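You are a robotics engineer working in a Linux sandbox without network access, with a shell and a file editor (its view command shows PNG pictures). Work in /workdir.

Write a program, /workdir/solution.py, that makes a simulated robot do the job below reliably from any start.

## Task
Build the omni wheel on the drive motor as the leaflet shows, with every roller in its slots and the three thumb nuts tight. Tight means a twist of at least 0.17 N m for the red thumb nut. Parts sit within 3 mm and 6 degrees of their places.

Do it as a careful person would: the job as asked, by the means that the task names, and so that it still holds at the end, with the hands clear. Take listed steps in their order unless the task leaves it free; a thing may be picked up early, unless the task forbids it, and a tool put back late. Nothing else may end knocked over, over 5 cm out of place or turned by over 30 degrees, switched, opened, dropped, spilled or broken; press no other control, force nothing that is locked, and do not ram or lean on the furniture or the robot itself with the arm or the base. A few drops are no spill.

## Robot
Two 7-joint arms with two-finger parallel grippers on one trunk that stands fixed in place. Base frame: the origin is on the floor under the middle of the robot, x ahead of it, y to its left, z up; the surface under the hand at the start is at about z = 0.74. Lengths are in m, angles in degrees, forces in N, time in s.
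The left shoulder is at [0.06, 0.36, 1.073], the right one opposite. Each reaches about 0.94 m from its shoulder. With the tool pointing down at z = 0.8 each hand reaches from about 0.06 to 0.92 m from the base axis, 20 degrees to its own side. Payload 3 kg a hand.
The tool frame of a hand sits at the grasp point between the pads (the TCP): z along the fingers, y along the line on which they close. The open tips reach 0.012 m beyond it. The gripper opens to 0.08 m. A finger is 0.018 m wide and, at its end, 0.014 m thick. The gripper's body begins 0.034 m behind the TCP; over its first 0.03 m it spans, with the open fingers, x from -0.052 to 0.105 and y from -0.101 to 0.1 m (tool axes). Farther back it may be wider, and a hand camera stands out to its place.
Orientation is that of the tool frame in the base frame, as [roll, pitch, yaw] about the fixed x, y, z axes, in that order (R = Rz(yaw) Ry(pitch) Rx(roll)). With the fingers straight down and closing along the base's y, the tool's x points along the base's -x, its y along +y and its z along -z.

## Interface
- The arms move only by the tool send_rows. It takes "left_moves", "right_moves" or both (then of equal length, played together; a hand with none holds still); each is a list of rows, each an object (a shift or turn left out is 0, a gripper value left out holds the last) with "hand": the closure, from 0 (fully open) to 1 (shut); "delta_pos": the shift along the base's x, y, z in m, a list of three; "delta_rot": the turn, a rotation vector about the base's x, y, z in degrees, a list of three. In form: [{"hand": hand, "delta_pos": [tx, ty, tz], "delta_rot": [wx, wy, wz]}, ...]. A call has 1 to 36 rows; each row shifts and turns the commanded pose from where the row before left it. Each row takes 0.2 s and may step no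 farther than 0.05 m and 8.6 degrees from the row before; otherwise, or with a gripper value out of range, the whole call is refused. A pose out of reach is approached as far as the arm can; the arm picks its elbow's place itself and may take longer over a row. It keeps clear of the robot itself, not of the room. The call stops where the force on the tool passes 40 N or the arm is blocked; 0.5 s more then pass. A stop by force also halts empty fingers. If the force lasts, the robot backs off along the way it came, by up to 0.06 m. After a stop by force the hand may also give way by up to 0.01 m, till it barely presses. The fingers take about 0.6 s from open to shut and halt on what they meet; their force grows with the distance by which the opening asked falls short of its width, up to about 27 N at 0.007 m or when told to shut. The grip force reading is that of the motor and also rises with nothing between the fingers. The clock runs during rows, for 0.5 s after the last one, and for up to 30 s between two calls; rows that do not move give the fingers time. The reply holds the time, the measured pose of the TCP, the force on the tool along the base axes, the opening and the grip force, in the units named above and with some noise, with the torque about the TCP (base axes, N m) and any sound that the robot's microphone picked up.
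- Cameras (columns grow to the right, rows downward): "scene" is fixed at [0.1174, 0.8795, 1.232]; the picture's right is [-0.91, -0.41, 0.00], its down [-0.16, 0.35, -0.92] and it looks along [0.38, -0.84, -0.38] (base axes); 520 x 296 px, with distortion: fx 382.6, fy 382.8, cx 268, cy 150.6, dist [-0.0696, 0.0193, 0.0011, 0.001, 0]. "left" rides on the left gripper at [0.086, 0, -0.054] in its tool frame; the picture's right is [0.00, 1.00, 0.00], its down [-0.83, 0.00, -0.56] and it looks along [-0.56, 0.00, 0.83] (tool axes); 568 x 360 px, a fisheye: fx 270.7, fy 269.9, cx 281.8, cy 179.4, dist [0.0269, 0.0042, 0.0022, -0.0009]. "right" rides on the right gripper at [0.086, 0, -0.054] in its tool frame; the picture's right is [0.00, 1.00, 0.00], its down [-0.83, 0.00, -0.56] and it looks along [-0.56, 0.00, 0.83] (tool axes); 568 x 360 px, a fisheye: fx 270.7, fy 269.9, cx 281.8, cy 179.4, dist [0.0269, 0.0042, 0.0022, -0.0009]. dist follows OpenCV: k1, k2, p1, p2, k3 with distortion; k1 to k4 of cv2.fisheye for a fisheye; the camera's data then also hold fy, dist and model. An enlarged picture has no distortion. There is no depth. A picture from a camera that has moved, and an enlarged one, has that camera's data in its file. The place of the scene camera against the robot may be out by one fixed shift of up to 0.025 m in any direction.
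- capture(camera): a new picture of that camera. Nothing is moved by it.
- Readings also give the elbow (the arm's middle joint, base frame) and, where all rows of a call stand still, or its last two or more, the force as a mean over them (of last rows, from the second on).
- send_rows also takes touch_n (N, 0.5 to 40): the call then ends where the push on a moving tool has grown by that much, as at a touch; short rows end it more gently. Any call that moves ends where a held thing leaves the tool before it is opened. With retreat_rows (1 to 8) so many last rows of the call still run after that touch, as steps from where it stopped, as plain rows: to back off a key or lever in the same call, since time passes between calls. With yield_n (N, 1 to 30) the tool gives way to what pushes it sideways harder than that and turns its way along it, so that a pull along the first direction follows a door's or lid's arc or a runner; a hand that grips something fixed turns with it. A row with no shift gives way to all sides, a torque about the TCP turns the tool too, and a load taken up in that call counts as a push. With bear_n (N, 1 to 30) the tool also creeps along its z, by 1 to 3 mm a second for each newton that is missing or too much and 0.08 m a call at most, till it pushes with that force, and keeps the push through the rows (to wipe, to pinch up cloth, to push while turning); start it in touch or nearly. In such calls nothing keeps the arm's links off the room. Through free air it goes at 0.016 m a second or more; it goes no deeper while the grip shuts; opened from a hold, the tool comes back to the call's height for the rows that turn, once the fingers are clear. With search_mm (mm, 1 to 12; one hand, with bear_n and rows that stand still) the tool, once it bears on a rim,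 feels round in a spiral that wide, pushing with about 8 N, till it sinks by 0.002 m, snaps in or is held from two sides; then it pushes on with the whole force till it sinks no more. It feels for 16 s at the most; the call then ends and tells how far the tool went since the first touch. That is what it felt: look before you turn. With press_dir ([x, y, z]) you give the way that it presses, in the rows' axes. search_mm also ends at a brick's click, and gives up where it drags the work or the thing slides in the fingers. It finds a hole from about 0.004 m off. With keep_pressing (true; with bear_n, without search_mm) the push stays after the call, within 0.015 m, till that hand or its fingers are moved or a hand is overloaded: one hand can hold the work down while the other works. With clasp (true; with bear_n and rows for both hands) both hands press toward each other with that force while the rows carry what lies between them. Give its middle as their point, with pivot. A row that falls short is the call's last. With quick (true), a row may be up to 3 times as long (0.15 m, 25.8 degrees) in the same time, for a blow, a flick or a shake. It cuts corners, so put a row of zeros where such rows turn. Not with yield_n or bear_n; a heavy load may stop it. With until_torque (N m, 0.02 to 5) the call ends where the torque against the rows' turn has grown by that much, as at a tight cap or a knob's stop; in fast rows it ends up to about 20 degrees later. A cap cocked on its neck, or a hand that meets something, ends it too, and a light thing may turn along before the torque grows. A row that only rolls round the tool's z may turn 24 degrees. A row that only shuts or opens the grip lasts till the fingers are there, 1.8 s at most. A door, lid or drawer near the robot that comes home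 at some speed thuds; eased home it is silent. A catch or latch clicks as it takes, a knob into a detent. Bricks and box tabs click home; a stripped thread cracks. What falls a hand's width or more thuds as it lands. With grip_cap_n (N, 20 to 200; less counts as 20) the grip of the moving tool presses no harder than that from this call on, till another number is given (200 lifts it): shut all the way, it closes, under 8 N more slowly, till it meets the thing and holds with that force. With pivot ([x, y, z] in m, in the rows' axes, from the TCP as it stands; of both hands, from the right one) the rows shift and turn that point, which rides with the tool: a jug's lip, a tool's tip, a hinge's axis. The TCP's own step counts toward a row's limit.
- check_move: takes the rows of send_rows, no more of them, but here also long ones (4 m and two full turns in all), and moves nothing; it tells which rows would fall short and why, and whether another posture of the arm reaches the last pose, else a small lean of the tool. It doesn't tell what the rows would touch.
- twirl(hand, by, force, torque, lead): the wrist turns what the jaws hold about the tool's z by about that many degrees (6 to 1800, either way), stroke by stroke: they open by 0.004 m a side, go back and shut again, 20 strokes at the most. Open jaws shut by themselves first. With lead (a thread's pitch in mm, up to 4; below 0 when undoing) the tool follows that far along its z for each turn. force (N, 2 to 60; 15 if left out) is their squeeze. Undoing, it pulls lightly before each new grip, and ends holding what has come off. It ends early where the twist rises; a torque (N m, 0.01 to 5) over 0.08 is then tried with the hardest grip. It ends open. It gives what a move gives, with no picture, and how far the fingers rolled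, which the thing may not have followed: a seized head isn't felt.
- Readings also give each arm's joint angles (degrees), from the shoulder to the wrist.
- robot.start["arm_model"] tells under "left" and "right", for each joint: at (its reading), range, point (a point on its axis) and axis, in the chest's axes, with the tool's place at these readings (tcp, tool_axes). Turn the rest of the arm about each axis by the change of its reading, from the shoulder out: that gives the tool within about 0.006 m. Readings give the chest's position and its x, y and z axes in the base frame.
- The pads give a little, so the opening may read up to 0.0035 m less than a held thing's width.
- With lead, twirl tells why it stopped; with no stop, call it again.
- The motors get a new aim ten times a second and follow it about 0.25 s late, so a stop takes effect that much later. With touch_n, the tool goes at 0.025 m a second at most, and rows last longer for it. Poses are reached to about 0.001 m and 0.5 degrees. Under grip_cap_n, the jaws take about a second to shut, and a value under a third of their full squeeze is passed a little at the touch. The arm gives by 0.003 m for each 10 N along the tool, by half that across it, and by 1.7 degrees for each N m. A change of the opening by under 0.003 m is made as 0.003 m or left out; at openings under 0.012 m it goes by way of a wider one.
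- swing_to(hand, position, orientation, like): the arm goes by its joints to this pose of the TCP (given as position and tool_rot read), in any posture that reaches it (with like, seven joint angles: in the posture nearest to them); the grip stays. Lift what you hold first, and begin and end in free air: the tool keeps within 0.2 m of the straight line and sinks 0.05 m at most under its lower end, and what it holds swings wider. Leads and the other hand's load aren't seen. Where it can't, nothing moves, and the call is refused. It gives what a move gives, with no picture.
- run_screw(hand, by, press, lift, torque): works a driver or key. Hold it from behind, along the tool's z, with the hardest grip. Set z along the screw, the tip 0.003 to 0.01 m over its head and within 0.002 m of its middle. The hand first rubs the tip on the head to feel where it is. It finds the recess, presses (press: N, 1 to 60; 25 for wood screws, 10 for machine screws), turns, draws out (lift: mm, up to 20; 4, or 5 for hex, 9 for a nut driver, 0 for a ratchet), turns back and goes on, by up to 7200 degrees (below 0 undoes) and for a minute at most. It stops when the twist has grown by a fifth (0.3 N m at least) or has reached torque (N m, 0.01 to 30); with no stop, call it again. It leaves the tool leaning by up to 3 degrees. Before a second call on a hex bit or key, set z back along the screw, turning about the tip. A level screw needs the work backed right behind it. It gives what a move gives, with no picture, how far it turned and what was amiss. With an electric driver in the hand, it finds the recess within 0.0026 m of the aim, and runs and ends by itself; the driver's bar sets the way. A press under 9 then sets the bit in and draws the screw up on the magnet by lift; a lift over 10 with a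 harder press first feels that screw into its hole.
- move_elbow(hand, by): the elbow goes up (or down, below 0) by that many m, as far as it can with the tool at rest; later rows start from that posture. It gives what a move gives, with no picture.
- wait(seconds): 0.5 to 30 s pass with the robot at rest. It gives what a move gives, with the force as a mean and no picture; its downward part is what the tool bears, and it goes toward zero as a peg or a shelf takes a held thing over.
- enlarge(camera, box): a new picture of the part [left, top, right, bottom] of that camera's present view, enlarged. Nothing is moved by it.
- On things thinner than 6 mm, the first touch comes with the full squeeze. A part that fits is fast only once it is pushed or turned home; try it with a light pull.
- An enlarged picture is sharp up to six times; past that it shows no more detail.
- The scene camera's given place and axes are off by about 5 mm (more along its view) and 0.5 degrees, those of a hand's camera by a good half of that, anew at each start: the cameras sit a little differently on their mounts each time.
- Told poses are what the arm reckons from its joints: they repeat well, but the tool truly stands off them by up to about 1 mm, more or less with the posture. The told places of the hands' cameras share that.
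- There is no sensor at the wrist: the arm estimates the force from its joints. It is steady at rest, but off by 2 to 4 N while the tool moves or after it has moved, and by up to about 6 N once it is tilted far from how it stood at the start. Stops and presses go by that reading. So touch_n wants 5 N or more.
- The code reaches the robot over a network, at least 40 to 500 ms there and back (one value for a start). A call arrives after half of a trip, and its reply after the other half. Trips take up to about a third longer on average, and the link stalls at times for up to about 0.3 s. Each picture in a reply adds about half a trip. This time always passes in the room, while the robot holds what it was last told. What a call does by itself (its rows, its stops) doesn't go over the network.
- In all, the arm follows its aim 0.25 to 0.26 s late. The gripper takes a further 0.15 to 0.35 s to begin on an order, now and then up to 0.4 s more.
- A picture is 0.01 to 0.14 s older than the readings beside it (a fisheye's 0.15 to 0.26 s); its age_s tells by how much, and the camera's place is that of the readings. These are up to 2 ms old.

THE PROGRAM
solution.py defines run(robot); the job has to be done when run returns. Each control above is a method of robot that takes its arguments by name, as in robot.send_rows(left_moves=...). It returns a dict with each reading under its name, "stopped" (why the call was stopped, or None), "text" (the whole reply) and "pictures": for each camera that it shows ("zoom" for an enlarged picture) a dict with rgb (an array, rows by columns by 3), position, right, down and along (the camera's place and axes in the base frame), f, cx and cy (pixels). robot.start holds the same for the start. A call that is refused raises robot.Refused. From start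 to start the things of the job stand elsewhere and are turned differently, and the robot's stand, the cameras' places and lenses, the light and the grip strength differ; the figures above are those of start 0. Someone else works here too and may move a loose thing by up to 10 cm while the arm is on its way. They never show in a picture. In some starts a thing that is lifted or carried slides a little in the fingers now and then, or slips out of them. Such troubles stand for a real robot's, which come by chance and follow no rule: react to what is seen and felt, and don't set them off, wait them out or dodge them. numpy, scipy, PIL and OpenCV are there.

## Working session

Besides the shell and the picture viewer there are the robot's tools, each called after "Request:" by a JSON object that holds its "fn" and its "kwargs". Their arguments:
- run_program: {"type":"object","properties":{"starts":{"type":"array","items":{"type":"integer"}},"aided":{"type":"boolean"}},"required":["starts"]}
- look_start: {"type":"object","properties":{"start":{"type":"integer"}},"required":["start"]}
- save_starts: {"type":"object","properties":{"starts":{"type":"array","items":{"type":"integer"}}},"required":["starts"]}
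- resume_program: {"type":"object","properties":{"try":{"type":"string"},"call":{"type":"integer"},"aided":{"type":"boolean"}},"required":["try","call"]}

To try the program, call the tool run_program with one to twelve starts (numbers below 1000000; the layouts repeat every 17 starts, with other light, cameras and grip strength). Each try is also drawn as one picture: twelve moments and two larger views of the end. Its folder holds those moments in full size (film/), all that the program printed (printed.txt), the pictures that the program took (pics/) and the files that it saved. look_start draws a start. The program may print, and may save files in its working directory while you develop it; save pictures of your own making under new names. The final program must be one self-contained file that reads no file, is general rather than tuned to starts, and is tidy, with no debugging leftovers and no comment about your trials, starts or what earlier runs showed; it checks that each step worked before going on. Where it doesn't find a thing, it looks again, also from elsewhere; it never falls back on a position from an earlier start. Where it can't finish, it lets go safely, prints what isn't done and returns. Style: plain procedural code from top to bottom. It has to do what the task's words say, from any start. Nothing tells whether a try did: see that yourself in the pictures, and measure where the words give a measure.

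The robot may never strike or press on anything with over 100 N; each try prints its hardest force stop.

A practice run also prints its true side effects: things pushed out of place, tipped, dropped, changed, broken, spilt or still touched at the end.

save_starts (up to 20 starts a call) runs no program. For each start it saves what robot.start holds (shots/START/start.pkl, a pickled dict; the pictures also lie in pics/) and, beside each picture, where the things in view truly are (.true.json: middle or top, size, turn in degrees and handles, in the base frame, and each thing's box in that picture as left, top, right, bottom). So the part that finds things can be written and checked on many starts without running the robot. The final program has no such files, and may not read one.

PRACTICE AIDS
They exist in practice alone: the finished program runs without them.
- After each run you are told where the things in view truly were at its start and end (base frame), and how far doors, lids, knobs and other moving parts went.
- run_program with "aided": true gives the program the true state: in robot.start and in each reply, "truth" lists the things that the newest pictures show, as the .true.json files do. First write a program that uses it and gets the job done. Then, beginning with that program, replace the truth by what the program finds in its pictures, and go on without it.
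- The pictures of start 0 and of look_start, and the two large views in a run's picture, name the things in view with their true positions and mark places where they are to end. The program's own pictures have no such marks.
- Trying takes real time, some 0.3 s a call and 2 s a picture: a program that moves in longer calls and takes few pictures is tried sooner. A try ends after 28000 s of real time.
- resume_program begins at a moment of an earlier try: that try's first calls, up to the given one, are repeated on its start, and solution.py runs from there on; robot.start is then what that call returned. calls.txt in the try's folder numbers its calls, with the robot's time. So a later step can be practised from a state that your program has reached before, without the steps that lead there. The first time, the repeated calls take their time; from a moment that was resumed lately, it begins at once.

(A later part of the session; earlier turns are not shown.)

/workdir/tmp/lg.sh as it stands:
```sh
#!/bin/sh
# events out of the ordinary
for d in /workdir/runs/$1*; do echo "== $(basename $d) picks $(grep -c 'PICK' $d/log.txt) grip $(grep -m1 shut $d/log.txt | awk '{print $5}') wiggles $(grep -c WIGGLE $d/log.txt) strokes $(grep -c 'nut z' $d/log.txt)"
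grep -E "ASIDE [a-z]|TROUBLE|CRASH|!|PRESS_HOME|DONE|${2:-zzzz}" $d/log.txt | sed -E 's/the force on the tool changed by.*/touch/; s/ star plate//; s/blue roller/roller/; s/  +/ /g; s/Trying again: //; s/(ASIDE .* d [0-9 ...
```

Request:
{"fn": "run_program", "kwargs": {"starts": [33,34,37,39,40,42,43,46,47,48,50,58]}}

```text
start 33: the program ran to its end; ended at 1500 s after 1077 calls; force stops 0; side effects: none; picture: runs/023_start33/film.png
truly, at the start (base frame, m): drive motor middle [0.52, -0.006, 0.806], turned -97.0 degrees; brass bush middle [0.368, 0.055, 0.762], turned 17.0 degrees; grey star plate middle [0.396, 0.207, 0.746], turned -86.0 degrees; orange star plate middle [0.575, 0.205, 0.754], turned -86.0 degrees; white star plate middle [0.569, 0.416, 0.744], turned -167.0 degrees; clamp ring middle [0.356, -0.033, 0.743], turned -82.0 degrees; blue roller middle [0.406, -0.122, 0.752], turned -172.0 degrees; blue roller middle [0.552, -0.212, 0.758], turned -92.0 degrees; blue roller middle [0.639, -0.051, 0.752], turned 86.0 degrees; blue roller middle [0.429, -0.437, 0.752], turned -31.0 degrees; blue roller middle [0.708, -0.281, 0.752], turned -144.0 degrees; blue roller middle [0.685, -0.387, 0.752], turned 39.0 degrees; blue roller middle [0.571, -0.143, 0.758], turned 0.0 degrees; blue roller middle [0.646, -0.198, 0.752], turned -178.0 degrees; blue roller middle [0.339, -0.174, 0.752], turned 75.0 degrees; blue roller middle [0.408, -0.221, 0.752], turned 141.0 degrees
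truly, at the end (base frame, m): drive motor middle [0.52, -0.007, 0.806], turned -98.0 degrees; brass bush middle [0.52, -0.007, 0.828], turned -19.0 degrees; grey star plate middle [0.52, -0.007, 0.812], turned -98.0 degrees; orange star plate middle [0.521, -0.007, 0.832], turned -38.0 degrees; white star plate middle [0.521, -0.007, 0.849], turned 142.0 degrees; clamp ring middle [0.521, -0.007, 0.857], turned -38.0 degrees; blue roller middle [0.529, 0.055, 0.814], turned 172.0 degrees; blue roller middle [0.578, 0.016, 0.814], turned -68.0 degrees; blue roller middle [0.462, -0.031, 0.814], turned 112.0 degrees; blue roller middle [0.496, 0.051, 0.842], turned 22.0 degrees; blue roller middle [0.583, -0.016, 0.842], turned -98.0 degrees; blue roller middle [0.458, 0.001, 0.842], turned 82.0 degrees; blue roller middle [0.512, -0.07, 0.814], turned -8.0 degrees; blue roller middle [0.545, -0.065, 0.842], turned -158.0 degrees; blue roller middle [0.559, 0.043, 0.842], turned -38.0 degrees; blue roller middle [0.483, -0.057, 0.842], turned 142.0 degrees

start 34: the program ran to its end; ended at 3892 s after 2421 calls; force stops 0; side effects: none; picture: runs/023_start34/film.png
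truly, at the start (base frame, m): drive motor middle [0.417, -0.052, 0.806], turned 175.0 degrees; brass bush middle [0.368, -0.184, 0.762], turned 55.0 degrees; grey star plate middle [0.321, 0.15, 0.746], turned -38.0 degrees; orange star plate middle [0.53, 0.125, 0.754], turned -98.0 degrees; white star plate middle [0.548, 0.357, 0.744], turned -75.0 degrees; clamp ring middle [0.288, -0.197, 0.743], turned 88.0 degrees; blue roller middle [0.631, -0.28, 0.752], turned 177.0 degrees; blue roller middle [0.266, -0.249, 0.754], turned 85.0 degrees; blue roller middle [0.343, -0.297, 0.752], turned 123.0 degrees; blue roller middle [0.514, -0.537, 0.752], turned -105.0 degrees; blue roller middle [0.54, -0.309, 0.758], turned -91.0 degrees; blue roller middle [0.661, -0.402, 0.752], turned -141.0 degrees; blue roller middle [0.608, -0.1, 0.752], turned -145.0 degrees; blue roller middle [0.369, -0.465, 0.752], turned -18.0 degrees; blue roller middle [0.29, -0.036, 0.752], turned -110.0 degrees; blue roller middle [0.575, -0.528, 0.752], turned 48.0 degrees
truly, at the end (base frame, m): drive motor middle [0.417, -0.052, 0.806], turned 175.0 degrees; brass bush middle [0.416, -0.052, 0.828], turned 72.0 degrees; grey star plate middle [0.416, -0.053, 0.812], turned -66.0 degrees; orange star plate middle [0.416, -0.052, 0.832], turned -126.0 degrees; white star plate middle [0.416, -0.052, 0.85], turned -126.0 degrees; clamp ring middle [0.39, -0.099, 0.858], turned 61.0 degrees; blue roller middle [0.442, -0.11, 0.814], turned -156.0 degrees; blue roller middle [0.358, -0.078, 0.842], turned 114.0 degrees; blue roller middle [0.423, 0.01, 0.842], turned -6.0 degrees; blue roller middle [0.379, -0.103, 0.814], turned -36.0 degrees; blue roller middle [0.453, -0.002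, 0.814], turned -36.0 degrees; blue roller middle [0.479, -0.059, 0.814], turned -96.0 degrees; blue roller middle [0.467, -0.089, 0.842], turned -127.0 degrees; blue roller middle [0.365, -0.015, 0.842], turned 54.0 degrees; blue roller middle [0.473, -0.027, 0.842], turned -66.0 degrees; blue roller middle [0.354, -0.045, 0.814], turned 84.0 degrees
Not done

start 37: the program ran to its end; ended at 1528 s after 1112 calls; force stops 0; side effects: none; picture: runs/023_start37/film.png
truly, at the start (base frame, m): drive motor middle [0.456, 0.016, 0.806], turned -92.0 degrees; brass bush middle [0.312, 0.325, 0.762], turned -90.0 degrees; grey star plate middle [0.309, 0.195, 0.746], turned -86.0 degrees; orange star plate middle [0.504, 0.214, 0.754], turned -179.0 degrees; white star plate middle [0.42, 0.459, 0.744], turned -7.0 degrees; clamp ring middle [0.288, -0.038, 0.743], turned -106.0 degrees; blue roller middle [0.441, -0.304, 0.758], turned 5.0 degrees; blue roller middle [0.265, -0.128, 0.752], turned 39.0 degrees; blue roller middle [0.374, -0.287, 0.758], turned 107.0 degrees; blue roller middle [0.453, -0.465, 0.752], turned 74.0 degrees; blue roller middle [0.32, -0.349, 0.752], turned -11.0 degrees; blue roller middle [0.256, -0.386, 0.752], turned -87.0 degrees; blue roller middle [0.217, 0.046, 0.752], turned 180.0 degrees; blue roller middle [0.305, -0.277, 0.752], turned 60.0 degrees; blue roller middle [0.489, -0.21, 0.758], turned 3.0 degrees; blue roller middle [0.568, -0.157, 0.752], turned -84.0 degrees
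truly, at the end (base frame, m): drive motor middle [0.456, 0.017, 0.806], turned -91.0 degrees; brass bush middle [0.457, 0.017, 0.828], turned -114.0 degrees; grey star plate middle [0.456, 0.017, 0.812], turned -91.0 degrees; orange star plate middle [0.457, 0.017, 0.832], turned -152.0 degrees; white star plate middle [0.457, 0.017, 0.849], turned -32.0 degrees; clamp ring middle [0.457, 0.017, 0.857], turned -92.0 degrees; blue roller middle [0.458, 0.08, 0.814], turned -1.0 degrees; blue roller middle [0.487, -0.038, 0.842], turned 28.0 degrees; blue roller middle [0.402, 0.05, 0.814], turned 58.0 degrees; blue roller middle [0.51, -0.015, 0.814], turned 58.0 degrees; blue roller middle [0.423, -0.036, 0.842], turned -32.0 degrees; blue roller middle [0.49, 0.07, 0.842], turned -31.0 degrees; blue roller middle [0.426, 0.072, 0.842], turned -152.0 degrees; blue roller middle [0.52, 0.016, 0.842], turned 88.0 degrees; blue roller middle [0.455, -0.045, 0.814], turned -1.0 degrees; blue roller middle [0.511, 0.047, 0.814], turned -61.0 degrees

start 39: the program ran to its end; ended at 413 s after 221 calls; force stops 0; side effects: none; picture: runs/023_start39/film.png
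truly, at the start (base frame, m): drive motor middle [0.421, 0.057, 0.806], turned -88.0 degrees; brass bush middle [0.301, 0.118, 0.762], turned -112.0 degrees; grey star plate middle [0.3, 0.235, 0.746], turned -98.0 degrees; orange star plate middle [0.482, 0.282, 0.754], turned -93.0 degrees; white star plate middle [0.505, 0.477, 0.744], turned -30.0 degrees; clamp ring middle [0.269, 0.017, 0.743], turned -81.0 degrees; blue roller middle [0.266, -0.2, 0.752], turned 140.0 degrees; blue roller middle [0.337, -0.262, 0.752], turned 110.0 degrees; blue roller middle [0.212, -0.125, 0.752], turned -106.0 degrees; blue roller middle [0.564, -0.127, 0.752], turned 87.0 degrees; blue roller middle [0.234, -0.266, 0.752], turned -18.0 degrees; blue roller middle [0.302, -0.328, 0.752], turned 179.0 degrees; blue roller middle [0.287, -0.06, 0.752], turned -130.0 degrees; blue roller middle [0.368, -0.145, 0.758], turned -81.0 degrees; blue roller middle [0.34, 0.027, 0.752], turned -107.0 degrees; blue roller middle [0.297, -0.14, 0.752], turned 174.0 degrees
truly, at the end (base frame, m): drive motor middle [0.421, 0.057, 0.806], turned -88.0 degrees; brass bush middle [0.421, 0.057, 0.828], turned -139.0 degrees; grey star plate middle [0.3, 0.235, 0.746], turned -98.0 degrees; orange star plate middle [0.482, 0.282, 0.754], turned -93.0 degrees; white star plate middle [0.505, 0.477, 0.744], turned -30.0 degrees; clamp ring middle [0.269, 0.017, 0.743], turned -81.0 degrees; blue roller middle [0.266, -0.2, 0.752], turned 140.0 degrees; blue roller middle [0.337, -0.262, 0.752], turned 110.0 degrees; blue roller middle [0.212, -0.125, 0.752], turned -106.0 degrees; blue roller middle [0.564, -0.127, 0.752], turned 87.0 degrees; blue roller middle [0.234, -0.266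, 0.752], turned -18.0 degrees; blue roller middle [0.302, -0.328, 0.752], turned 179.0 degrees; blue roller middle [0.287, -0.06, 0.752], turned -130.0 degrees; blue roller middle [0.368, -0.145, 0.758], turned -81.0 degrees; blue roller middle [0.392, 0.399, 0.752], turned -60.0 degrees; blue roller middle [0.297, -0.14, 0.752], turned 174.0 degrees
Not done

start 40: the program ran to its end; ended at 1879 s after 1155 calls; force stops 0; side effects: none; picture: runs/023_start40/film.png
truly, at the start (base frame, m): drive motor middle [0.537, -0.02, 0.806], turned -80.0 degrees; brass bush middle [0.684, -0.016, 0.762], turned 161.0 degrees; grey star plate middle [0.371, 0.229, 0.746], turned 3.0 degrees; orange star plate middle [0.554, 0.182, 0.754], turned -103.0 degrees; white star plate middle [0.577, 0.414, 0.744], turned -137.0 degrees; clamp ring middle [0.354, -0.059, 0.743], turned -74.0 degrees; blue roller middle [0.312, -0.09, 0.755], turned -135.0 degrees; blue roller middle [0.383, 0.094, 0.752], turned 151.0 degrees; blue roller middle [0.666, -0.268, 0.752], turned 84.0 degrees; blue roller middle [0.396, -0.271, 0.752], turned 104.0 degrees; blue roller middle [0.423, -0.181, 0.752], turned 10.0 degrees; blue roller middle [0.397, -0.388, 0.752], turned 16.0 degrees; blue roller middle [0.304, -0.233, 0.752], turned -80.0 degrees; blue roller middle [0.407, -0.052, 0.754], turned 1.0 degrees; blue roller middle [0.571, -0.233, 0.758], turned 0.0 degrees; blue roller middle [0.353, -0.183, 0.752], turned 100.0 degrees
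truly, at the end (base frame, m): drive motor middle [0.536, -0.021, 0.806], turned -84.0 degrees; brass bush middle [0.536, -0.021, 0.828], turned 165.0 degrees; grey star plate middle [0.536, -0.021, 0.812], turned -24.0 degrees; orange star plate middle [0.537, -0.022, 0.832], turned -145.0 degrees; white star plate middle [0.537, -0.022, 0.849], turned 155.0 degrees; clamp ring middle [0.536, -0.022, 0.857], turned -84.0 degrees; blue roller middle [0.573, -0.073, 0.842], turned -145.0 degrees; blue roller middle [0.562, 0.035, 0.842], turned 155.0 degrees; blue roller middle [0.587, 0.015, 0.814], turned 126.0 degrees; blue roller middle [0.486, -0.058, 0.814], turned 126.0 degrees; blue roller middle [0.53, 0.041, 0.814], turned 6.0 degrees; blue roller middle [0.474, -0.028, 0.842], turned 96.0 degrees; blue roller middle [0.511, -0.079, 0.842], turned -24.0 degrees; blue roller middle [0.5, 0.029, 0.842], turned 36.0 degrees; blue roller middle [0.543, -0.084, 0.814], turned 6.0 degrees; blue roller middle [0.599, -0.015, 0.842], turned 95.0 degrees

start 42: the program ran to its end; ended at 1563 s after 1130 calls; force stops 0; side effects: none; picture: runs/023_start42/film.png
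truly, at the start (base frame, m): drive motor middle [0.415, 0.115, 0.806], turned -94.0 degrees; brass bush middle [0.241, 0.149, 0.762], turned -108.0 degrees; grey star plate middle [0.302, 0.296, 0.746], turned -93.0 degrees; orange star plate middle [0.486, 0.315, 0.754], turned -86.0 degrees; white star plate middle [0.548, 0.524, 0.744], turned -30.0 degrees; clamp ring middle [0.244, 0.032, 0.743], turned -178.0 degrees; blue roller middle [0.306, -0.147, 0.752], turned 3.0 degrees; blue roller middle [0.318, -0.325, 0.752], turned 119.0 degrees; blue roller middle [0.308, -0.256, 0.752], turned 169.0 degrees; blue roller middle [0.278, -0.051, 0.752], turned -94.0 degrees; blue roller middle [0.425, -0.237, 0.758], turned 125.0 degrees; blue roller middle [0.647, -0.271, 0.752], turned -100.0 degrees; blue roller middle [0.53, 0.054, 0.752], turned -5.0 degrees; blue roller middle [0.228, -0.143, 0.752], turned 5.0 degrees; blue roller middle [0.507, -0.083, 0.758], turned 151.0 degrees; blue roller middle [0.335, 0.007, 0.752], turned 9.0 degrees
truly, at the end (base frame, m): drive motor middle [0.415, 0.116, 0.806], turned -93.0 degrees; brass bush middle [0.415, 0.115, 0.828], turned -146.0 degrees; grey star plate middle [0.416, 0.116, 0.812], turned -93.0 degrees; orange star plate middle [0.416, 0.116, 0.832], turned -93.0 degrees; white star plate middle [0.416, 0.116, 0.849], turned -93.0 degrees; clamp ring middle [0.416, 0.116, 0.857], turned -153.0 degrees; blue roller middle [0.445, 0.06, 0.842], turned 27.0 degrees; blue roller middle [0.479, 0.112, 0.842], turned 87.0 degrees; blue roller middle [0.382, 0.062, 0.842], turned 148.0 degrees; blue roller middle [0.36, 0.087, 0.814], turned -63.0 degrees; blue roller middle [0.419, 0.178, 0.814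], turned 177.0 degrees; blue roller middle [0.353, 0.118, 0.842], turned -93.0 degrees; blue roller middle [0.387, 0.171, 0.842], turned 27.0 degrees; blue roller middle [0.45, 0.168, 0.842], turned -33.0 degrees; blue roller middle [0.413, 0.053, 0.814], turned 177.0 degrees; blue roller middle [0.469, 0.082, 0.814], turned 57.0 degrees

start 43: the program ran to its end; ended at 1455 s after 1092 calls; force stops 0; side effects: none; picture: runs/023_start43/film.png
truly, at the start (base frame, m): drive motor middle [0.549, 0.058, 0.806], turned -77.0 degrees; brass bush middle [0.392, 0.097, 0.762], turned 75.0 degrees; grey star plate middle [0.339, 0.227, 0.746], turned -86.0 degrees; orange star plate middle [0.534, 0.296, 0.754], turned -93.0 degrees; white star plate middle [0.346, 0.436, 0.744], turned 17.0 degrees; clamp ring middle [0.305, 0.009, 0.743], turned -76.0 degrees; blue roller middle [0.639, -0.396, 0.752], turned -34.0 degrees; blue roller middle [0.418, -0.02, 0.752], turned 30.0 degrees; blue roller middle [0.542, -0.226, 0.758], turned 102.0 degrees; blue roller middle [0.291, -0.058, 0.752], turned 22.0 degrees; blue roller middle [0.279, -0.098, 0.752], turned -79.0 degrees; blue roller middle [0.423, -0.297, 0.758], turned -73.0 degrees; blue roller middle [0.355, -0.082, 0.752], turned -152.0 degrees; blue roller middle [0.62, -0.264, 0.752], turned 151.0 degrees; blue roller middle [0.382, 0.017, 0.752], turned 99.0 degrees; blue roller middle [0.552, -0.024, 0.752], turned -5.0 degrees
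truly, at the end (base frame, m): drive motor middle [0.548, 0.058, 0.806], turned -78.0 degrees; brass bush middle [0.548, 0.058, 0.828], turned 63.0 degrees; grey star plate middle [0.548, 0.058, 0.812], turned -78.0 degrees; orange star plate middle [0.548, 0.059, 0.832], turned -138.0 degrees; white star plate middle [0.548, 0.058, 0.849], turned -18.0 degrees; clamp ring middle [0.548, 0.059, 0.857], turned -78.0 degrees; blue roller middle [0.562, -0.003, 0.814], turned 12.0 degrees; blue roller middle [0.489, 0.077, 0.814], turned 72.0 degrees; blue roller middle [0.595, 0.1, 0.814], turned 132.0 degrees; blue roller middle [0.567, 0.118, 0.842], turned -18.0 degrees; blue roller middle [0.487, 0.045, 0.842], turned -78.0 degrees; blue roller middle [0.61, 0.072, 0.842], turned -78.0 degrees; blue roller middle [0.502, 0.017, 0.814], turned 132.0 degrees; blue roller middle [0.608, 0.04, 0.814], turned 72.0 degrees; blue roller middle [0.529, -0.001, 0.842], turned -18.0 degrees; blue roller middle [0.506, 0.105, 0.842], turned -138.0 degrees

start 46: the program ran to its end; ended at 1578 s after 1093 calls; force stops 0; side effects: none; picture: runs/023_start46/film.png
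truly, at the start (base frame, m): drive motor middle [0.419, 0.102, 0.806], turned -89.0 degrees; brass bush middle [0.527, 0.167, 0.762], turned -37.0 degrees; grey star plate middle [0.298, 0.317, 0.746], turned -91.0 degrees; orange star plate middle [0.516, 0.299, 0.754], turned -175.0 degrees; white star plate middle [0.346, 0.513, 0.744], turned 35.0 degrees; clamp ring middle [0.27, 0.162, 0.743], turned -107.0 degrees; blue roller middle [0.398, -0.407, 0.752], turned 164.0 degrees; blue roller middle [0.302, 0.014, 0.752], turned 55.0 degrees; blue roller middle [0.344, 0.013, 0.752], turned -121.0 degrees; blue roller middle [0.572, -0.068, 0.752], turned 72.0 degrees; blue roller middle [0.256, -0.255, 0.752], turned -36.0 degrees; blue roller middle [0.657, -0.191, 0.752], turned -62.0 degrees; blue roller middle [0.224, -0.101, 0.752], turned -99.0 degrees; blue roller middle [0.253, 0.19, 0.759], turned 36.0 degrees; blue roller middle [0.422, -0.265, 0.758], turned 120.0 degrees; blue roller middle [0.501, -0.198, 0.758], turned -178.0 degrees
truly, at the end (base frame, m): drive motor middle [0.418, 0.103, 0.806], turned -89.0 degrees; brass bush middle [0.418, 0.102, 0.828], turned -62.0 degrees; grey star plate middle [0.418, 0.103, 0.812], turned -88.0 degrees; orange star plate middle [0.418, 0.102, 0.832], turned 152.0 degrees; white star plate middle [0.418, 0.102, 0.849], turned -28.0 degrees; clamp ring middle [0.418, 0.102, 0.857], turned -88.0 degrees; blue roller middle [0.481, 0.104, 0.842], turned -88.0 degrees; blue roller middle [0.452, 0.049, 0.842], turned 32.0 degrees; blue roller middle [0.415, 0.165, 0.814], turned 2.0 degrees; blue roller middle [0.474, 0.074, 0.814], turned 62.0 degrees; blue roller middle [0.356, 0.1, 0.842],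 turned -88.0 degrees; blue roller middle [0.388, 0.047, 0.842], turned -28.0 degrees; blue roller middle [0.448, 0.158, 0.842], turned -28.0 degrees; blue roller middle [0.385, 0.156, 0.842], turned 32.0 degrees; blue roller middle [0.365, 0.07, 0.814], turned 122.0 degrees; blue roller middle [0.421, 0.04, 0.814], turned -177.0 degrees

start 47: the program ran to its end; ended at 1122 s after 695 calls; force stops 0; side effects: none; picture: runs/023_start47/film.png
truly, at the start (base frame, m): drive motor middle [0.43, 0.163, 0.806], turned -88.0 degrees; brass bush middle [0.218, 0.452, 0.762], turned 40.0 degrees; grey star plate middle [0.28, 0.325, 0.746], turned 85.0 degrees; orange star plate middle [0.482, 0.396, 0.754], turned -114.0 degrees; white star plate middle [0.368, 0.621, 0.744], turned -173.0 degrees; clamp ring middle [0.27, 0.12, 0.743], turned -78.0 degrees; blue roller middle [0.264, 0.205, 0.752], turned -23.0 degrees; blue roller middle [0.504, 0.009, 0.758], turned 177.0 degrees; blue roller middle [0.237, 0.114, 0.759], turned 132.0 degrees; blue roller middle [0.303, 0.013, 0.752], turned 101.0 degrees; blue roller middle [0.217, -0.03, 0.752], turned -95.0 degrees; blue roller middle [0.403, 0.034, 0.758], turned 3.0 degrees; blue roller middle [0.267, -0.107, 0.752], turned 161.0 degrees; blue roller middle [0.244, -0.21, 0.752], turned 85.0 degrees; blue roller middle [0.544, -0.043, 0.752], turned -7.0 degrees; blue roller middle [0.431, -0.123, 0.758], turned 109.0 degrees
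truly, at the end (base frame, m): drive motor middle [0.43, 0.163, 0.806], turned -88.0 degrees; brass bush middle [0.43, 0.163, 0.828], turned -19.0 degrees; grey star plate middle [0.43, 0.163, 0.812], turned 93.0 degrees; orange star plate middle [0.43, 0.163, 0.832], turned -147.0 degrees; white star plate middle [0.429, 0.163, 0.85], turned 93.0 degrees; clamp ring middle [0.271, 0.119, 0.743], turned -77.0 degrees; blue roller middle [0.427, 0.225, 0.814], turned 3.0 degrees; blue roller middle [0.486, 0.134, 0.814], turned -117.0 degrees; blue roller middle [0.395, 0.215, 0.842], turned 34.0 degrees; blue roller middle [0.374, 0.191, 0.814], turned 63.0 degrees; blue roller middle [0.401, 0.107, 0.842], turned -26.0 degrees; blue roller middle [0.433, 0.1, 0.814], turned 3.0 degrees; blue roller middle [0.464, 0.11, 0.842], turned -147.0 degrees; blue roller middle [0.458, 0.218, 0.842], turned 153.0 degrees; blue roller middle [0.367, 0.16, 0.842], turned 93.0 degrees; blue roller middle [0.378, 0.128, 0.814], turned 123.0 degrees
Not done

start 48: the program ran to its end; ended at 1439 s after 1050 calls; force stops 0; side effects: none; picture: runs/023_start48/film.png
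truly, at the start (base frame, m): drive motor middle [0.468, 0.076, 0.806], turned -7.0 degrees; brass bush middle [0.317, -0.088, 0.762], turned -131.0 degrees; grey star plate middle [0.339, 0.25, 0.746], turned -78.0 degrees; orange star plate middle [0.546, 0.26, 0.754], turned -9.0 degrees; white star plate middle [0.403, 0.446, 0.744], turned -94.0 degrees; clamp ring middle [0.305, 0.077, 0.743], turned -90.0 degrees; blue roller middle [0.421, -0.255, 0.758], turned -137.0 degrees; blue roller middle [0.293, -0.306, 0.752], turned 67.0 degrees; blue roller middle [0.363, -0.416, 0.752], turned 59.0 degrees; blue roller middle [0.678, -0.401, 0.752], turned -69.0 degrees; blue roller middle [0.271, -0.183, 0.752], turned 99.0 degrees; blue roller middle [0.521, -0.443, 0.752], turned -13.0 degrees; blue roller middle [0.676, -0.215, 0.752], turned -57.0 degrees; blue roller middle [0.62, 0.061, 0.752], turned 41.0 degrees; blue roller middle [0.429, -0.16, 0.758], turned 103.0 degrees; blue roller middle [0.304, 0.072, 0.755], turned -141.0 degrees
truly, at the end (base frame, m): drive motor middle [0.469, 0.077, 0.806], turned -6.0 degrees; brass bush middle [0.469, 0.078, 0.828], turned -124.0 degrees; grey star plate middle [0.469, 0.077, 0.812], turned -127.0 degrees; orange star plate middle [0.469, 0.078, 0.832], turned -7.0 degrees; white star plate middle [0.469, 0.078, 0.849], turned -127.0 degrees; clamp ring middle [0.469, 0.078, 0.857], turned -67.0 degrees; blue roller middle [0.527, 0.103, 0.842], turned -67.0 degrees; blue roller middle [0.419, 0.116, 0.842], turned 53.0 degrees; blue roller middle [0.411, 0.053, 0.842], turned 113.0 degrees; blue roller middle [0.495, 0.02, 0.814], turned 23.0 degrees; blue roller middle [0.477, 0.14, 0.842],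 turned 173.0 degrees; blue roller middle [0.444, 0.135, 0.814], turned 23.0 degrees; blue roller middle [0.507, 0.128, 0.814], turned -37.0 degrees; blue roller middle [0.532, 0.071, 0.814], turned 83.0 degrees; blue roller middle [0.407, 0.085, 0.814], turned 83.0 degrees; blue roller middle [0.52, 0.041, 0.842], turned -127.0 degrees

start 50: the program ran to its end; ended at 3828 s after 2735 calls; force stops 0; side effects: none; picture: runs/023_start50/film.png
truly, at the start (base frame, m): drive motor middle [0.52, -0.006, 0.806], turned -97.0 degrees; brass bush middle [0.368, 0.055, 0.762], turned 17.0 degrees; grey star plate middle [0.396, 0.207, 0.746], turned -86.0 degrees; orange star plate middle [0.575, 0.205, 0.754], turned -86.0 degrees; white star plate middle [0.569, 0.416, 0.744], turned -167.0 degrees; clamp ring middle [0.356, -0.033, 0.743], turned -82.0 degrees; blue roller middle [0.406, -0.122, 0.752], turned -172.0 degrees; blue roller middle [0.552, -0.212, 0.758], turned -92.0 degrees; blue roller middle [0.639, -0.051, 0.752], turned 86.0 degrees; blue roller middle [0.429, -0.437, 0.752], turned -31.0 degrees; blue roller middle [0.708, -0.281, 0.752], turned -144.0 degrees; blue roller middle [0.685, -0.387, 0.752], turned 39.0 degrees; blue roller middle [0.571, -0.143, 0.758], turned 0.0 degrees; blue roller middle [0.646, -0.198, 0.752], turned -178.0 degrees; blue roller middle [0.339, -0.174, 0.752], turned 75.0 degrees; blue roller middle [0.408, -0.221, 0.752], turned 141.0 degrees
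truly, at the end (base frame, m): drive motor middle [0.52, -0.006, 0.806], turned -97.0 degrees; brass bush middle [0.521, -0.006, 0.828], turned -17.0 degrees; grey star plate middle [0.521, -0.006, 0.812], turned -97.0 degrees; orange star plate middle [0.521, -0.006, 0.832], turned -37.0 degrees; white star plate middle [0.521, -0.006, 0.849], turned 143.0 degrees; clamp ring middle [0.521, -0.007, 0.857], turned -37.0 degrees; blue roller middle [0.528, 0.056, 0.814], turned 173.0 degrees; blue roller middle [0.578, 0.018, 0.814], turned -67.0 degrees; blue roller middle [0.463, -0.031, 0.814], turned 113.0 degrees; blue roller middle [0.497, 0.052, 0.842], turned 23.0 degrees; blue roller middle [0.584, -0.015, 0.842], turned -97.0 degrees; blue roller middle [0.458, 0.001, 0.842], turned 83.0 degrees; blue roller middle [0.513, -0.069, 0.814], turned -7.0 degrees; blue roller middle [0.546, -0.064, 0.842], turned -157.0 degrees; blue roller middle [0.559, 0.043, 0.842], turned 143.0 degrees; blue roller middle [0.483, -0.056, 0.842], turned 143.0 degrees
Not done

start 58: the program ran to its end; ended at 1567 s after 1133 calls; force stops 0; side effects: none; picture: runs/023_start58/film.png
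truly, at the start (base frame, m): drive motor middle [0.494, -0.029, 0.806], turned 87.0 degrees; brass bush middle [0.338, 0.025, 0.762], turned -147.0 degrees; grey star plate middle [0.387, 0.171, 0.746], turned -121.0 degrees; orange star plate middle [0.579, 0.147, 0.754], turned 178.0 degrees; white star plate middle [0.535, 0.378, 0.744], turned 167.0 degrees; clamp ring middle [0.333, -0.213, 0.743], turned -178.0 degrees; blue roller middle [0.625, -0.04, 0.752], turned -20.0 degrees; blue roller middle [0.443, -0.353, 0.754], turned 164.0 degrees; blue roller middle [0.52, -0.531, 0.752], turned 138.0 degrees; blue roller middle [0.354, -0.348, 0.752], turned 104.0 degrees; blue roller middle [0.65, -0.396, 0.752], turned 64.0 degrees; blue roller middle [0.423, -0.27, 0.752], turned -15.0 degrees; blue roller middle [0.531, -0.278, 0.758], turned -27.0 degrees; blue roller middle [0.33, -0.054, 0.752], turned -101.0 degrees; blue roller middle [0.429, -0.508, 0.752], turned -133.0 degrees; blue roller middle [0.543, -0.189, 0.758], turned -74.0 degrees
truly, at the end (base frame, m): drive motor middle [0.493, -0.029, 0.806], turned 86.0 degrees; brass bush middle [0.493, -0.028, 0.828], turned 178.0 degrees; grey star plate middle [0.493, -0.029, 0.812], turned -94.0 degrees; orange star plate middle [0.493, -0.029, 0.832], turned -154.0 degrees; white star plate middle [0.493, -0.029, 0.849], turned 146.0 degrees; clamp ring middle [0.494, -0.029, 0.857], turned -154.0 degrees; blue roller middle [0.556, -0.032, 0.842], turned -94.0 degrees; blue roller middle [0.521, -0.085, 0.842], turned -154.0 degrees; blue roller middle [0.497, 0.034, 0.814], turned 176.0 degrees; blue roller middle [0.528, 0.024, 0.842], turned 146.0 degrees; blue roller middle [0.436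, -0.056, 0.814], turned 116.0 degrees; blue roller middle [0.466, 0.028, 0.842], turned 26.0 degrees; blue roller middle [0.489, -0.091, 0.814], turned -4.0 degrees; blue roller middle [0.545, -0.063, 0.814], turned -124.0 degrees; blue roller middle [0.441, 0.006, 0.814], turned -124.0 degrees; blue roller middle [0.431, -0.024, 0.842], turned -94.0 degrees
```

```bash
cd /workdir && tmp/lg.sh 023 zzzz 130 22 | head -150
```

```text
== 023_start33 picks 21 grip 37.0 wiggles 7 strokes 50
 137.0 c78 PICK-ASIDE roller right cost 1.39 [640. -54. 752.5] d 129 lean 0
 146.1 c85 TROUBLE the roller is not where it was
1491.8 c1074 DONE [520.4 -6.6 740. ] -97.8
== 023_start34 picks 18 grip 35.8 wiggles 0 strokes 0
 217.3 c121 TROUBLE the roller is not where it was
 886.2 c570 ! swing_to stopped (left hand): the held thing left the tool; the commanded pose is now the measured one | 
 886.2 c570 TROUBLE the left arm was stopped on its way: stopped (left hand): the held thing left the tool; the commanded pose is 
1028.4 c660 TROUBLE no clamp ring was found that a hand can take
1188.2 c758 TROUBLE no clamp ring was found that a hand can take
1344.4 c854 TROUBLE no clamp ring was found that a hand can take
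1502.8 c952 TROUBLE no clamp ring was found that a hand can take
1658.4 c1048 TROUBLE no clamp ring was found that a hand can take
1815.7 c1146 TROUBLE no clamp ring was found that a hand can take
1973.3 c1244 TROUBLE no clamp ring was found that a hand can take
2129.0 c1340 TROUBLE no clamp ring was found that a hand can take
2293.4 c1438 TROUBLE no clamp ring was found that a hand can take
2453.1 c1534 TROUBLE no clamp ring was found that a hand can take
2610.4 c1632 TROUBLE no clamp ring was found that a hand can take
2767.1 c1730 TROUBLE no clamp ring was found that a hand can take
2925.6 c1828 TROUBLE no clamp ring was found that a hand can take
3087.4 c1926 TROUBLE no clamp ring was found that a hand can take
3241.8 c2022 TROUBLE no clamp ring was found that a hand can take
3401.6 c2120 TROUBLE no clamp ring was found that a hand can take
3561.2 c2218 TROUBLE no clamp ring was found that a hand can take
3713.4 c2314 TROUBLE no clamp ring was found that a hand can take
3873.7 c2412 TROUBLE no clamp ring was found that a hand can take
== 023_start37 picks 22 grip 44.6 wiggles 5 strokes 48
 143.6 c84 PICK-ASIDE red thumb nut left cost 2.02 [575.3 10.7 756.3] d 119 lean 0
 477.3 c332 TROUBLE the orange is not where it was
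1520.8 c1109 DONE [456.8 16.7 740. ] -91.5
== 023_start39 picks 2 grip 35.4 wiggles 0 strokes 0
 156.5 c82 PICK-ASIDE roller left cost 2.12 [341.7 25.8 752.5] d 86 lean 0
 208.2 c113 TROUBLE no grey was found that a hand can take
 218.4 c118 TROUBLE no grey was found that a hand can take
 225.9 c123 TROUBLE no grey was found that a hand can take
 233.5 c128 TROUBLE no grey was found that a hand can take
 242.7 c133 TROUBLE no grey was found that a hand can take
 250.1 c138 TROUBLE no grey was found that a hand can take
 257.9 c143 TROUBLE no grey was found that a hand can take
 279.6 c153 TROUBLE no grey was found that a hand can take
 287.4 c158 TROUBLE no grey was found that a hand can take
 299.1 c163 TROUBLE no grey was found that a hand can take
 308.3 c168 TROUBLE no grey was found that a hand can take
 315.9 c173 TROUBLE no grey was found that a hand can take
 328.0 c178 TROUBLE no grey was found that a hand can take
 336.0 c183 TROUBLE no grey was found that a hand can take
 344.0 c188 TROUBLE no grey was found that a hand can take
 354.5 c193 TROUBLE no grey was found that a hand can take
 364.2 c198 TROUBLE no grey was found that a hand can take
 372.1 c203 TROUBLE no grey was found that a hand can take
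 383.0 c208 TROUBLE no grey was found that a hand can take
 412.6 c221 TROUBLE Not done: grey, roller, blue roller, blue roller, blue roller, blue roller, blue roller, orange star plate, bl
== 023_start40 picks 23 grip 22.3 wiggles 3 strokes 57
 435.2 c266 TROUBLE the roller is not where it was
 765.5 c481 PICK-ASIDE roller right cost 1.63 [408.9 -53.2 752.5] d 133 lean 0
 774.0 c485 TROUBLE there is no room to grip the roller that way
 777.0 c486 PICK-ASIDE roller right cost 2.34 [407.3 -55. 753.6] d 135 lean 18
1870.4 c1152 DONE [536.1 -22.3 740. ] -84.1
== 023_start42 picks 23 grip 43.7 wiggles 6 strokes 47
 138.4 c80 PICK-ASIDE red thumb nut left cost 2.58 [295.2 149.4 756.6] d 125 lean 15
 638.5 c469 PICK-ASIDE roller right cost 1.84 [530.2 51.7 752.5] d 131 lean 8
 711.8 c522 PICK-ASIDE roller right cost 1.95 [ 647.1 -272.6 752.5] d 451 lean 0
 843.8 c614 TROUBLE the white is not seen in its place
 847.5 c618 PRESS_HOME
1554.5 c1127 DONE [416.7 115.8 740. ] -92.9
== 023_start43 picks 26 grip 29.5 wiggles 5 strokes 47
 123.9 c78 PICK-ASIDE roller right cost 1.75 [418.9 -13.9 752.5] d 148 lean 0
 157.6 c102 PICK-ASIDE roller right cost 1.09 [553.2 -19.2 752.5] d 77 lean 8
 176.5 c114 ! swing_to stopped (right hand): the held thing left the tool; the commanded pose is now the measured one | heard: thu
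 176.5 c114 TROUBLE the right arm was stopped on its way: stopped (right hand): the held thing left the tool; the commanded pose i
 390.8 c287 ! swing_to stopped (right hand): the held thing left the tool; the commanded pose is now the measured one | 
 390.8 c287 TROUBLE the right arm was stopped on its way: stopped (right hand): the held thing left the tool; the commanded pose i
 516.6 c379 TROUBLE the right arm has no clear way
 554.4 c410 TROUBLE the right arm has no clear way
 669.0 c501 TROUBLE there is no room to grip the roller that way
 786.4 c595 TROUBLE the white is not seen in its place
 790.1 c599 PRESS_HOME
1449.0 c1089 DONE [548.2 58.9 740. ] -77.9
== 023_start46 picks 22 grip 40.8 wiggles 6 strokes 48
 144.0 c79 PICK-ASIDE roller right cost 2.04 [299.8 15.4 752.5] d 147 lean 0
 179.4 c100 PICK-ASIDE roller right cost 1.91 [341.8 14. 752.5] d 117 lean 0
1570.2 c1090 DONE [418. 102.2 740. ] -87.9
== 023_start47 picks 18 grip 22.3 wiggles 6 strokes 0
 101.9 c50 PICK-ASIDE brass bush left cost 5.28 [218.2 452.6 784.9] d 358 lean 42
 184.4 c101 PICK-ASIDE roller left cost 2.59 [267.7 204.4 752.5] d 167 lean 20
 910.5 c586 TROUBLE the white is not seen in its place
 914.9 c590 PRESS_HOME
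 940.4 c602 TROUBLE no clamp ring was found that a hand can take
 947.3 c606 TROUBLE no clamp ring was found that a hand can take
 953.7 c610 TROUBLE no clamp ring was found that a hand can take
 960.7 c614 TROUBLE no clamp ring was found that a hand can take
 970.5 c618 TROUBLE no clamp ring was found that a hand can take
 988.0 c627 TROUBLE no clamp ring was found that a hand can take
 995.1 c631 TROUBLE no clamp ring was found that a hand can take
1003.1 c635 TROUBLE no clamp ring was found that a hand can take
1012.0 c639 TROUBLE no clamp ring was found that a hand can take
1020.2 c643 TROUBLE no clamp ring was found that a hand can take
1028.5 c647 TROUBLE no clamp ring was found that a hand can take
1034.6 c651 TROUBLE no clamp ring was found that a hand can take
1042.1 c655 TROUBLE no clamp ring was found that a hand can take
1050.9 c659 TROUBLE no clamp ring was found that a hand can take
1068.6 c668 TROUBLE no clamp ring was found that a hand can take
1074.9 c672 TROUBLE no clamp ring was found that a hand can take
1082.2 c676 TROUBLE no clamp ring was found that a hand can take
1091.8 c680 TROUBLE no clamp ring was found that a hand can take
== 023_start48 picks 21 grip 38.0 wiggles 12 strokes 44
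 437.5 c302 TROUBLE the orange is not where it was
 774.2 c558 TROUBLE the white is not seen in its place
 777.9 c562 PRESS_HOME
1432.2 c1047 DONE [468.7 78. 740. ] -7.2
== 023_start50 picks 22 grip 34.8 wiggles 0 strokes 28
 145.1 c81 PICK-ASIDE roller right cost 1.40 [639.3 -51.4 752.5] d 128 lean 0
 243.0 c148 ! send_rows stopped in row 3 (right hand): the held thing left the tool; the commanded pose is now the measured one | 
 243.0 c148 TROUBLE the roller slipped out of the fingers
1265.1 c883 ! swing_to stopped (right hand): the held thing left the tool; the commanded pose is now the measured one | heard: thu
1265.1 c883 TROUBLE the right arm was stopped on its way: stopped (right hand): the held thing left the tool; the commanded pose i
1391.0 c976 TROUBLE no red thumb nut was found that a hand can take
1527.3 c1074 TROUBLE no red thumb nut was found that a hand can take
1654.9 c1170 TROUBLE no red thumb nut was found that a hand can take
1794.2 c1268 TROUBLE no red thumb nut was found that a hand can take
1931.6 c1364 TROUBLE no red thumb nut was found that a hand can take
2061.2 c1462 TROUBLE no red thumb nut was found that a hand can take
2194.9 c1560 TROUBLE no red thumb nut was found that a hand can take
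2323.8 c1656 TROUBLE no red thumb nut was found that a hand can take
2467.2 c1754 TROUBLE no red thumb nut was found that a hand can take
2607.1 c1850 TROUBLE no red thumb nut was found that a hand can take
2745.1 c1948 TROUBLE no red thumb nut was found that a hand can take
2883.2 c2046 TROUBLE no red thumb nut was found that a hand can take
3014.4 c2142 TROUBLE no red thumb nut was found that a hand can take
3150.5 c2240 TROUBLE no red thumb nut was found that a hand can take
3288.4 c2336 TROUBLE no red thumb nut was found that a hand can take
3420.0 c2434 TROUBLE no red thumb nut was found that a hand can take
3550.6 c2532 TROUBLE no red thumb nut was found that a hand can take
== 023_start58 picks 27 grip 39.5 wiggles 7 strokes 48
 465.4 c329 TROUBLE there is no room to grip the roller that way
 599.8 c426 TROUBLE there is no room to grip the roller that way
 601.9 c427 PICK-ASIDE roller right cost 2.92 [ 626.8 -265.5 753.2] d 270 lean 16
 615.0 c435 TROUBLE the fingers met something over the roller
 629.8 c444 TROUBLE there is no room to grip the roller that way
 663.9 c471 PICK-ASIDE roller right cost 2.13 [622.7 -36.6 752.5] d 129 lean 10
 676.6 c478 TROUBLE there is no room to grip the roller that way
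 680.0 c479 PICK-ASIDE roller right cost 2.29 [625.1 -39.6 752.8] d 131 lean 14
 750.9 c532 PICK-ASIDE roller right cost 2.09 [ 541.4 -187.2 753.8] d 164 lean 20
 870.4 c622 TROUBLE the white is not seen in its place
 874.2 c626 PRESS_HOME
1560.2 c1130 DONE [493.5 -28.3 740. ] 86.5
```

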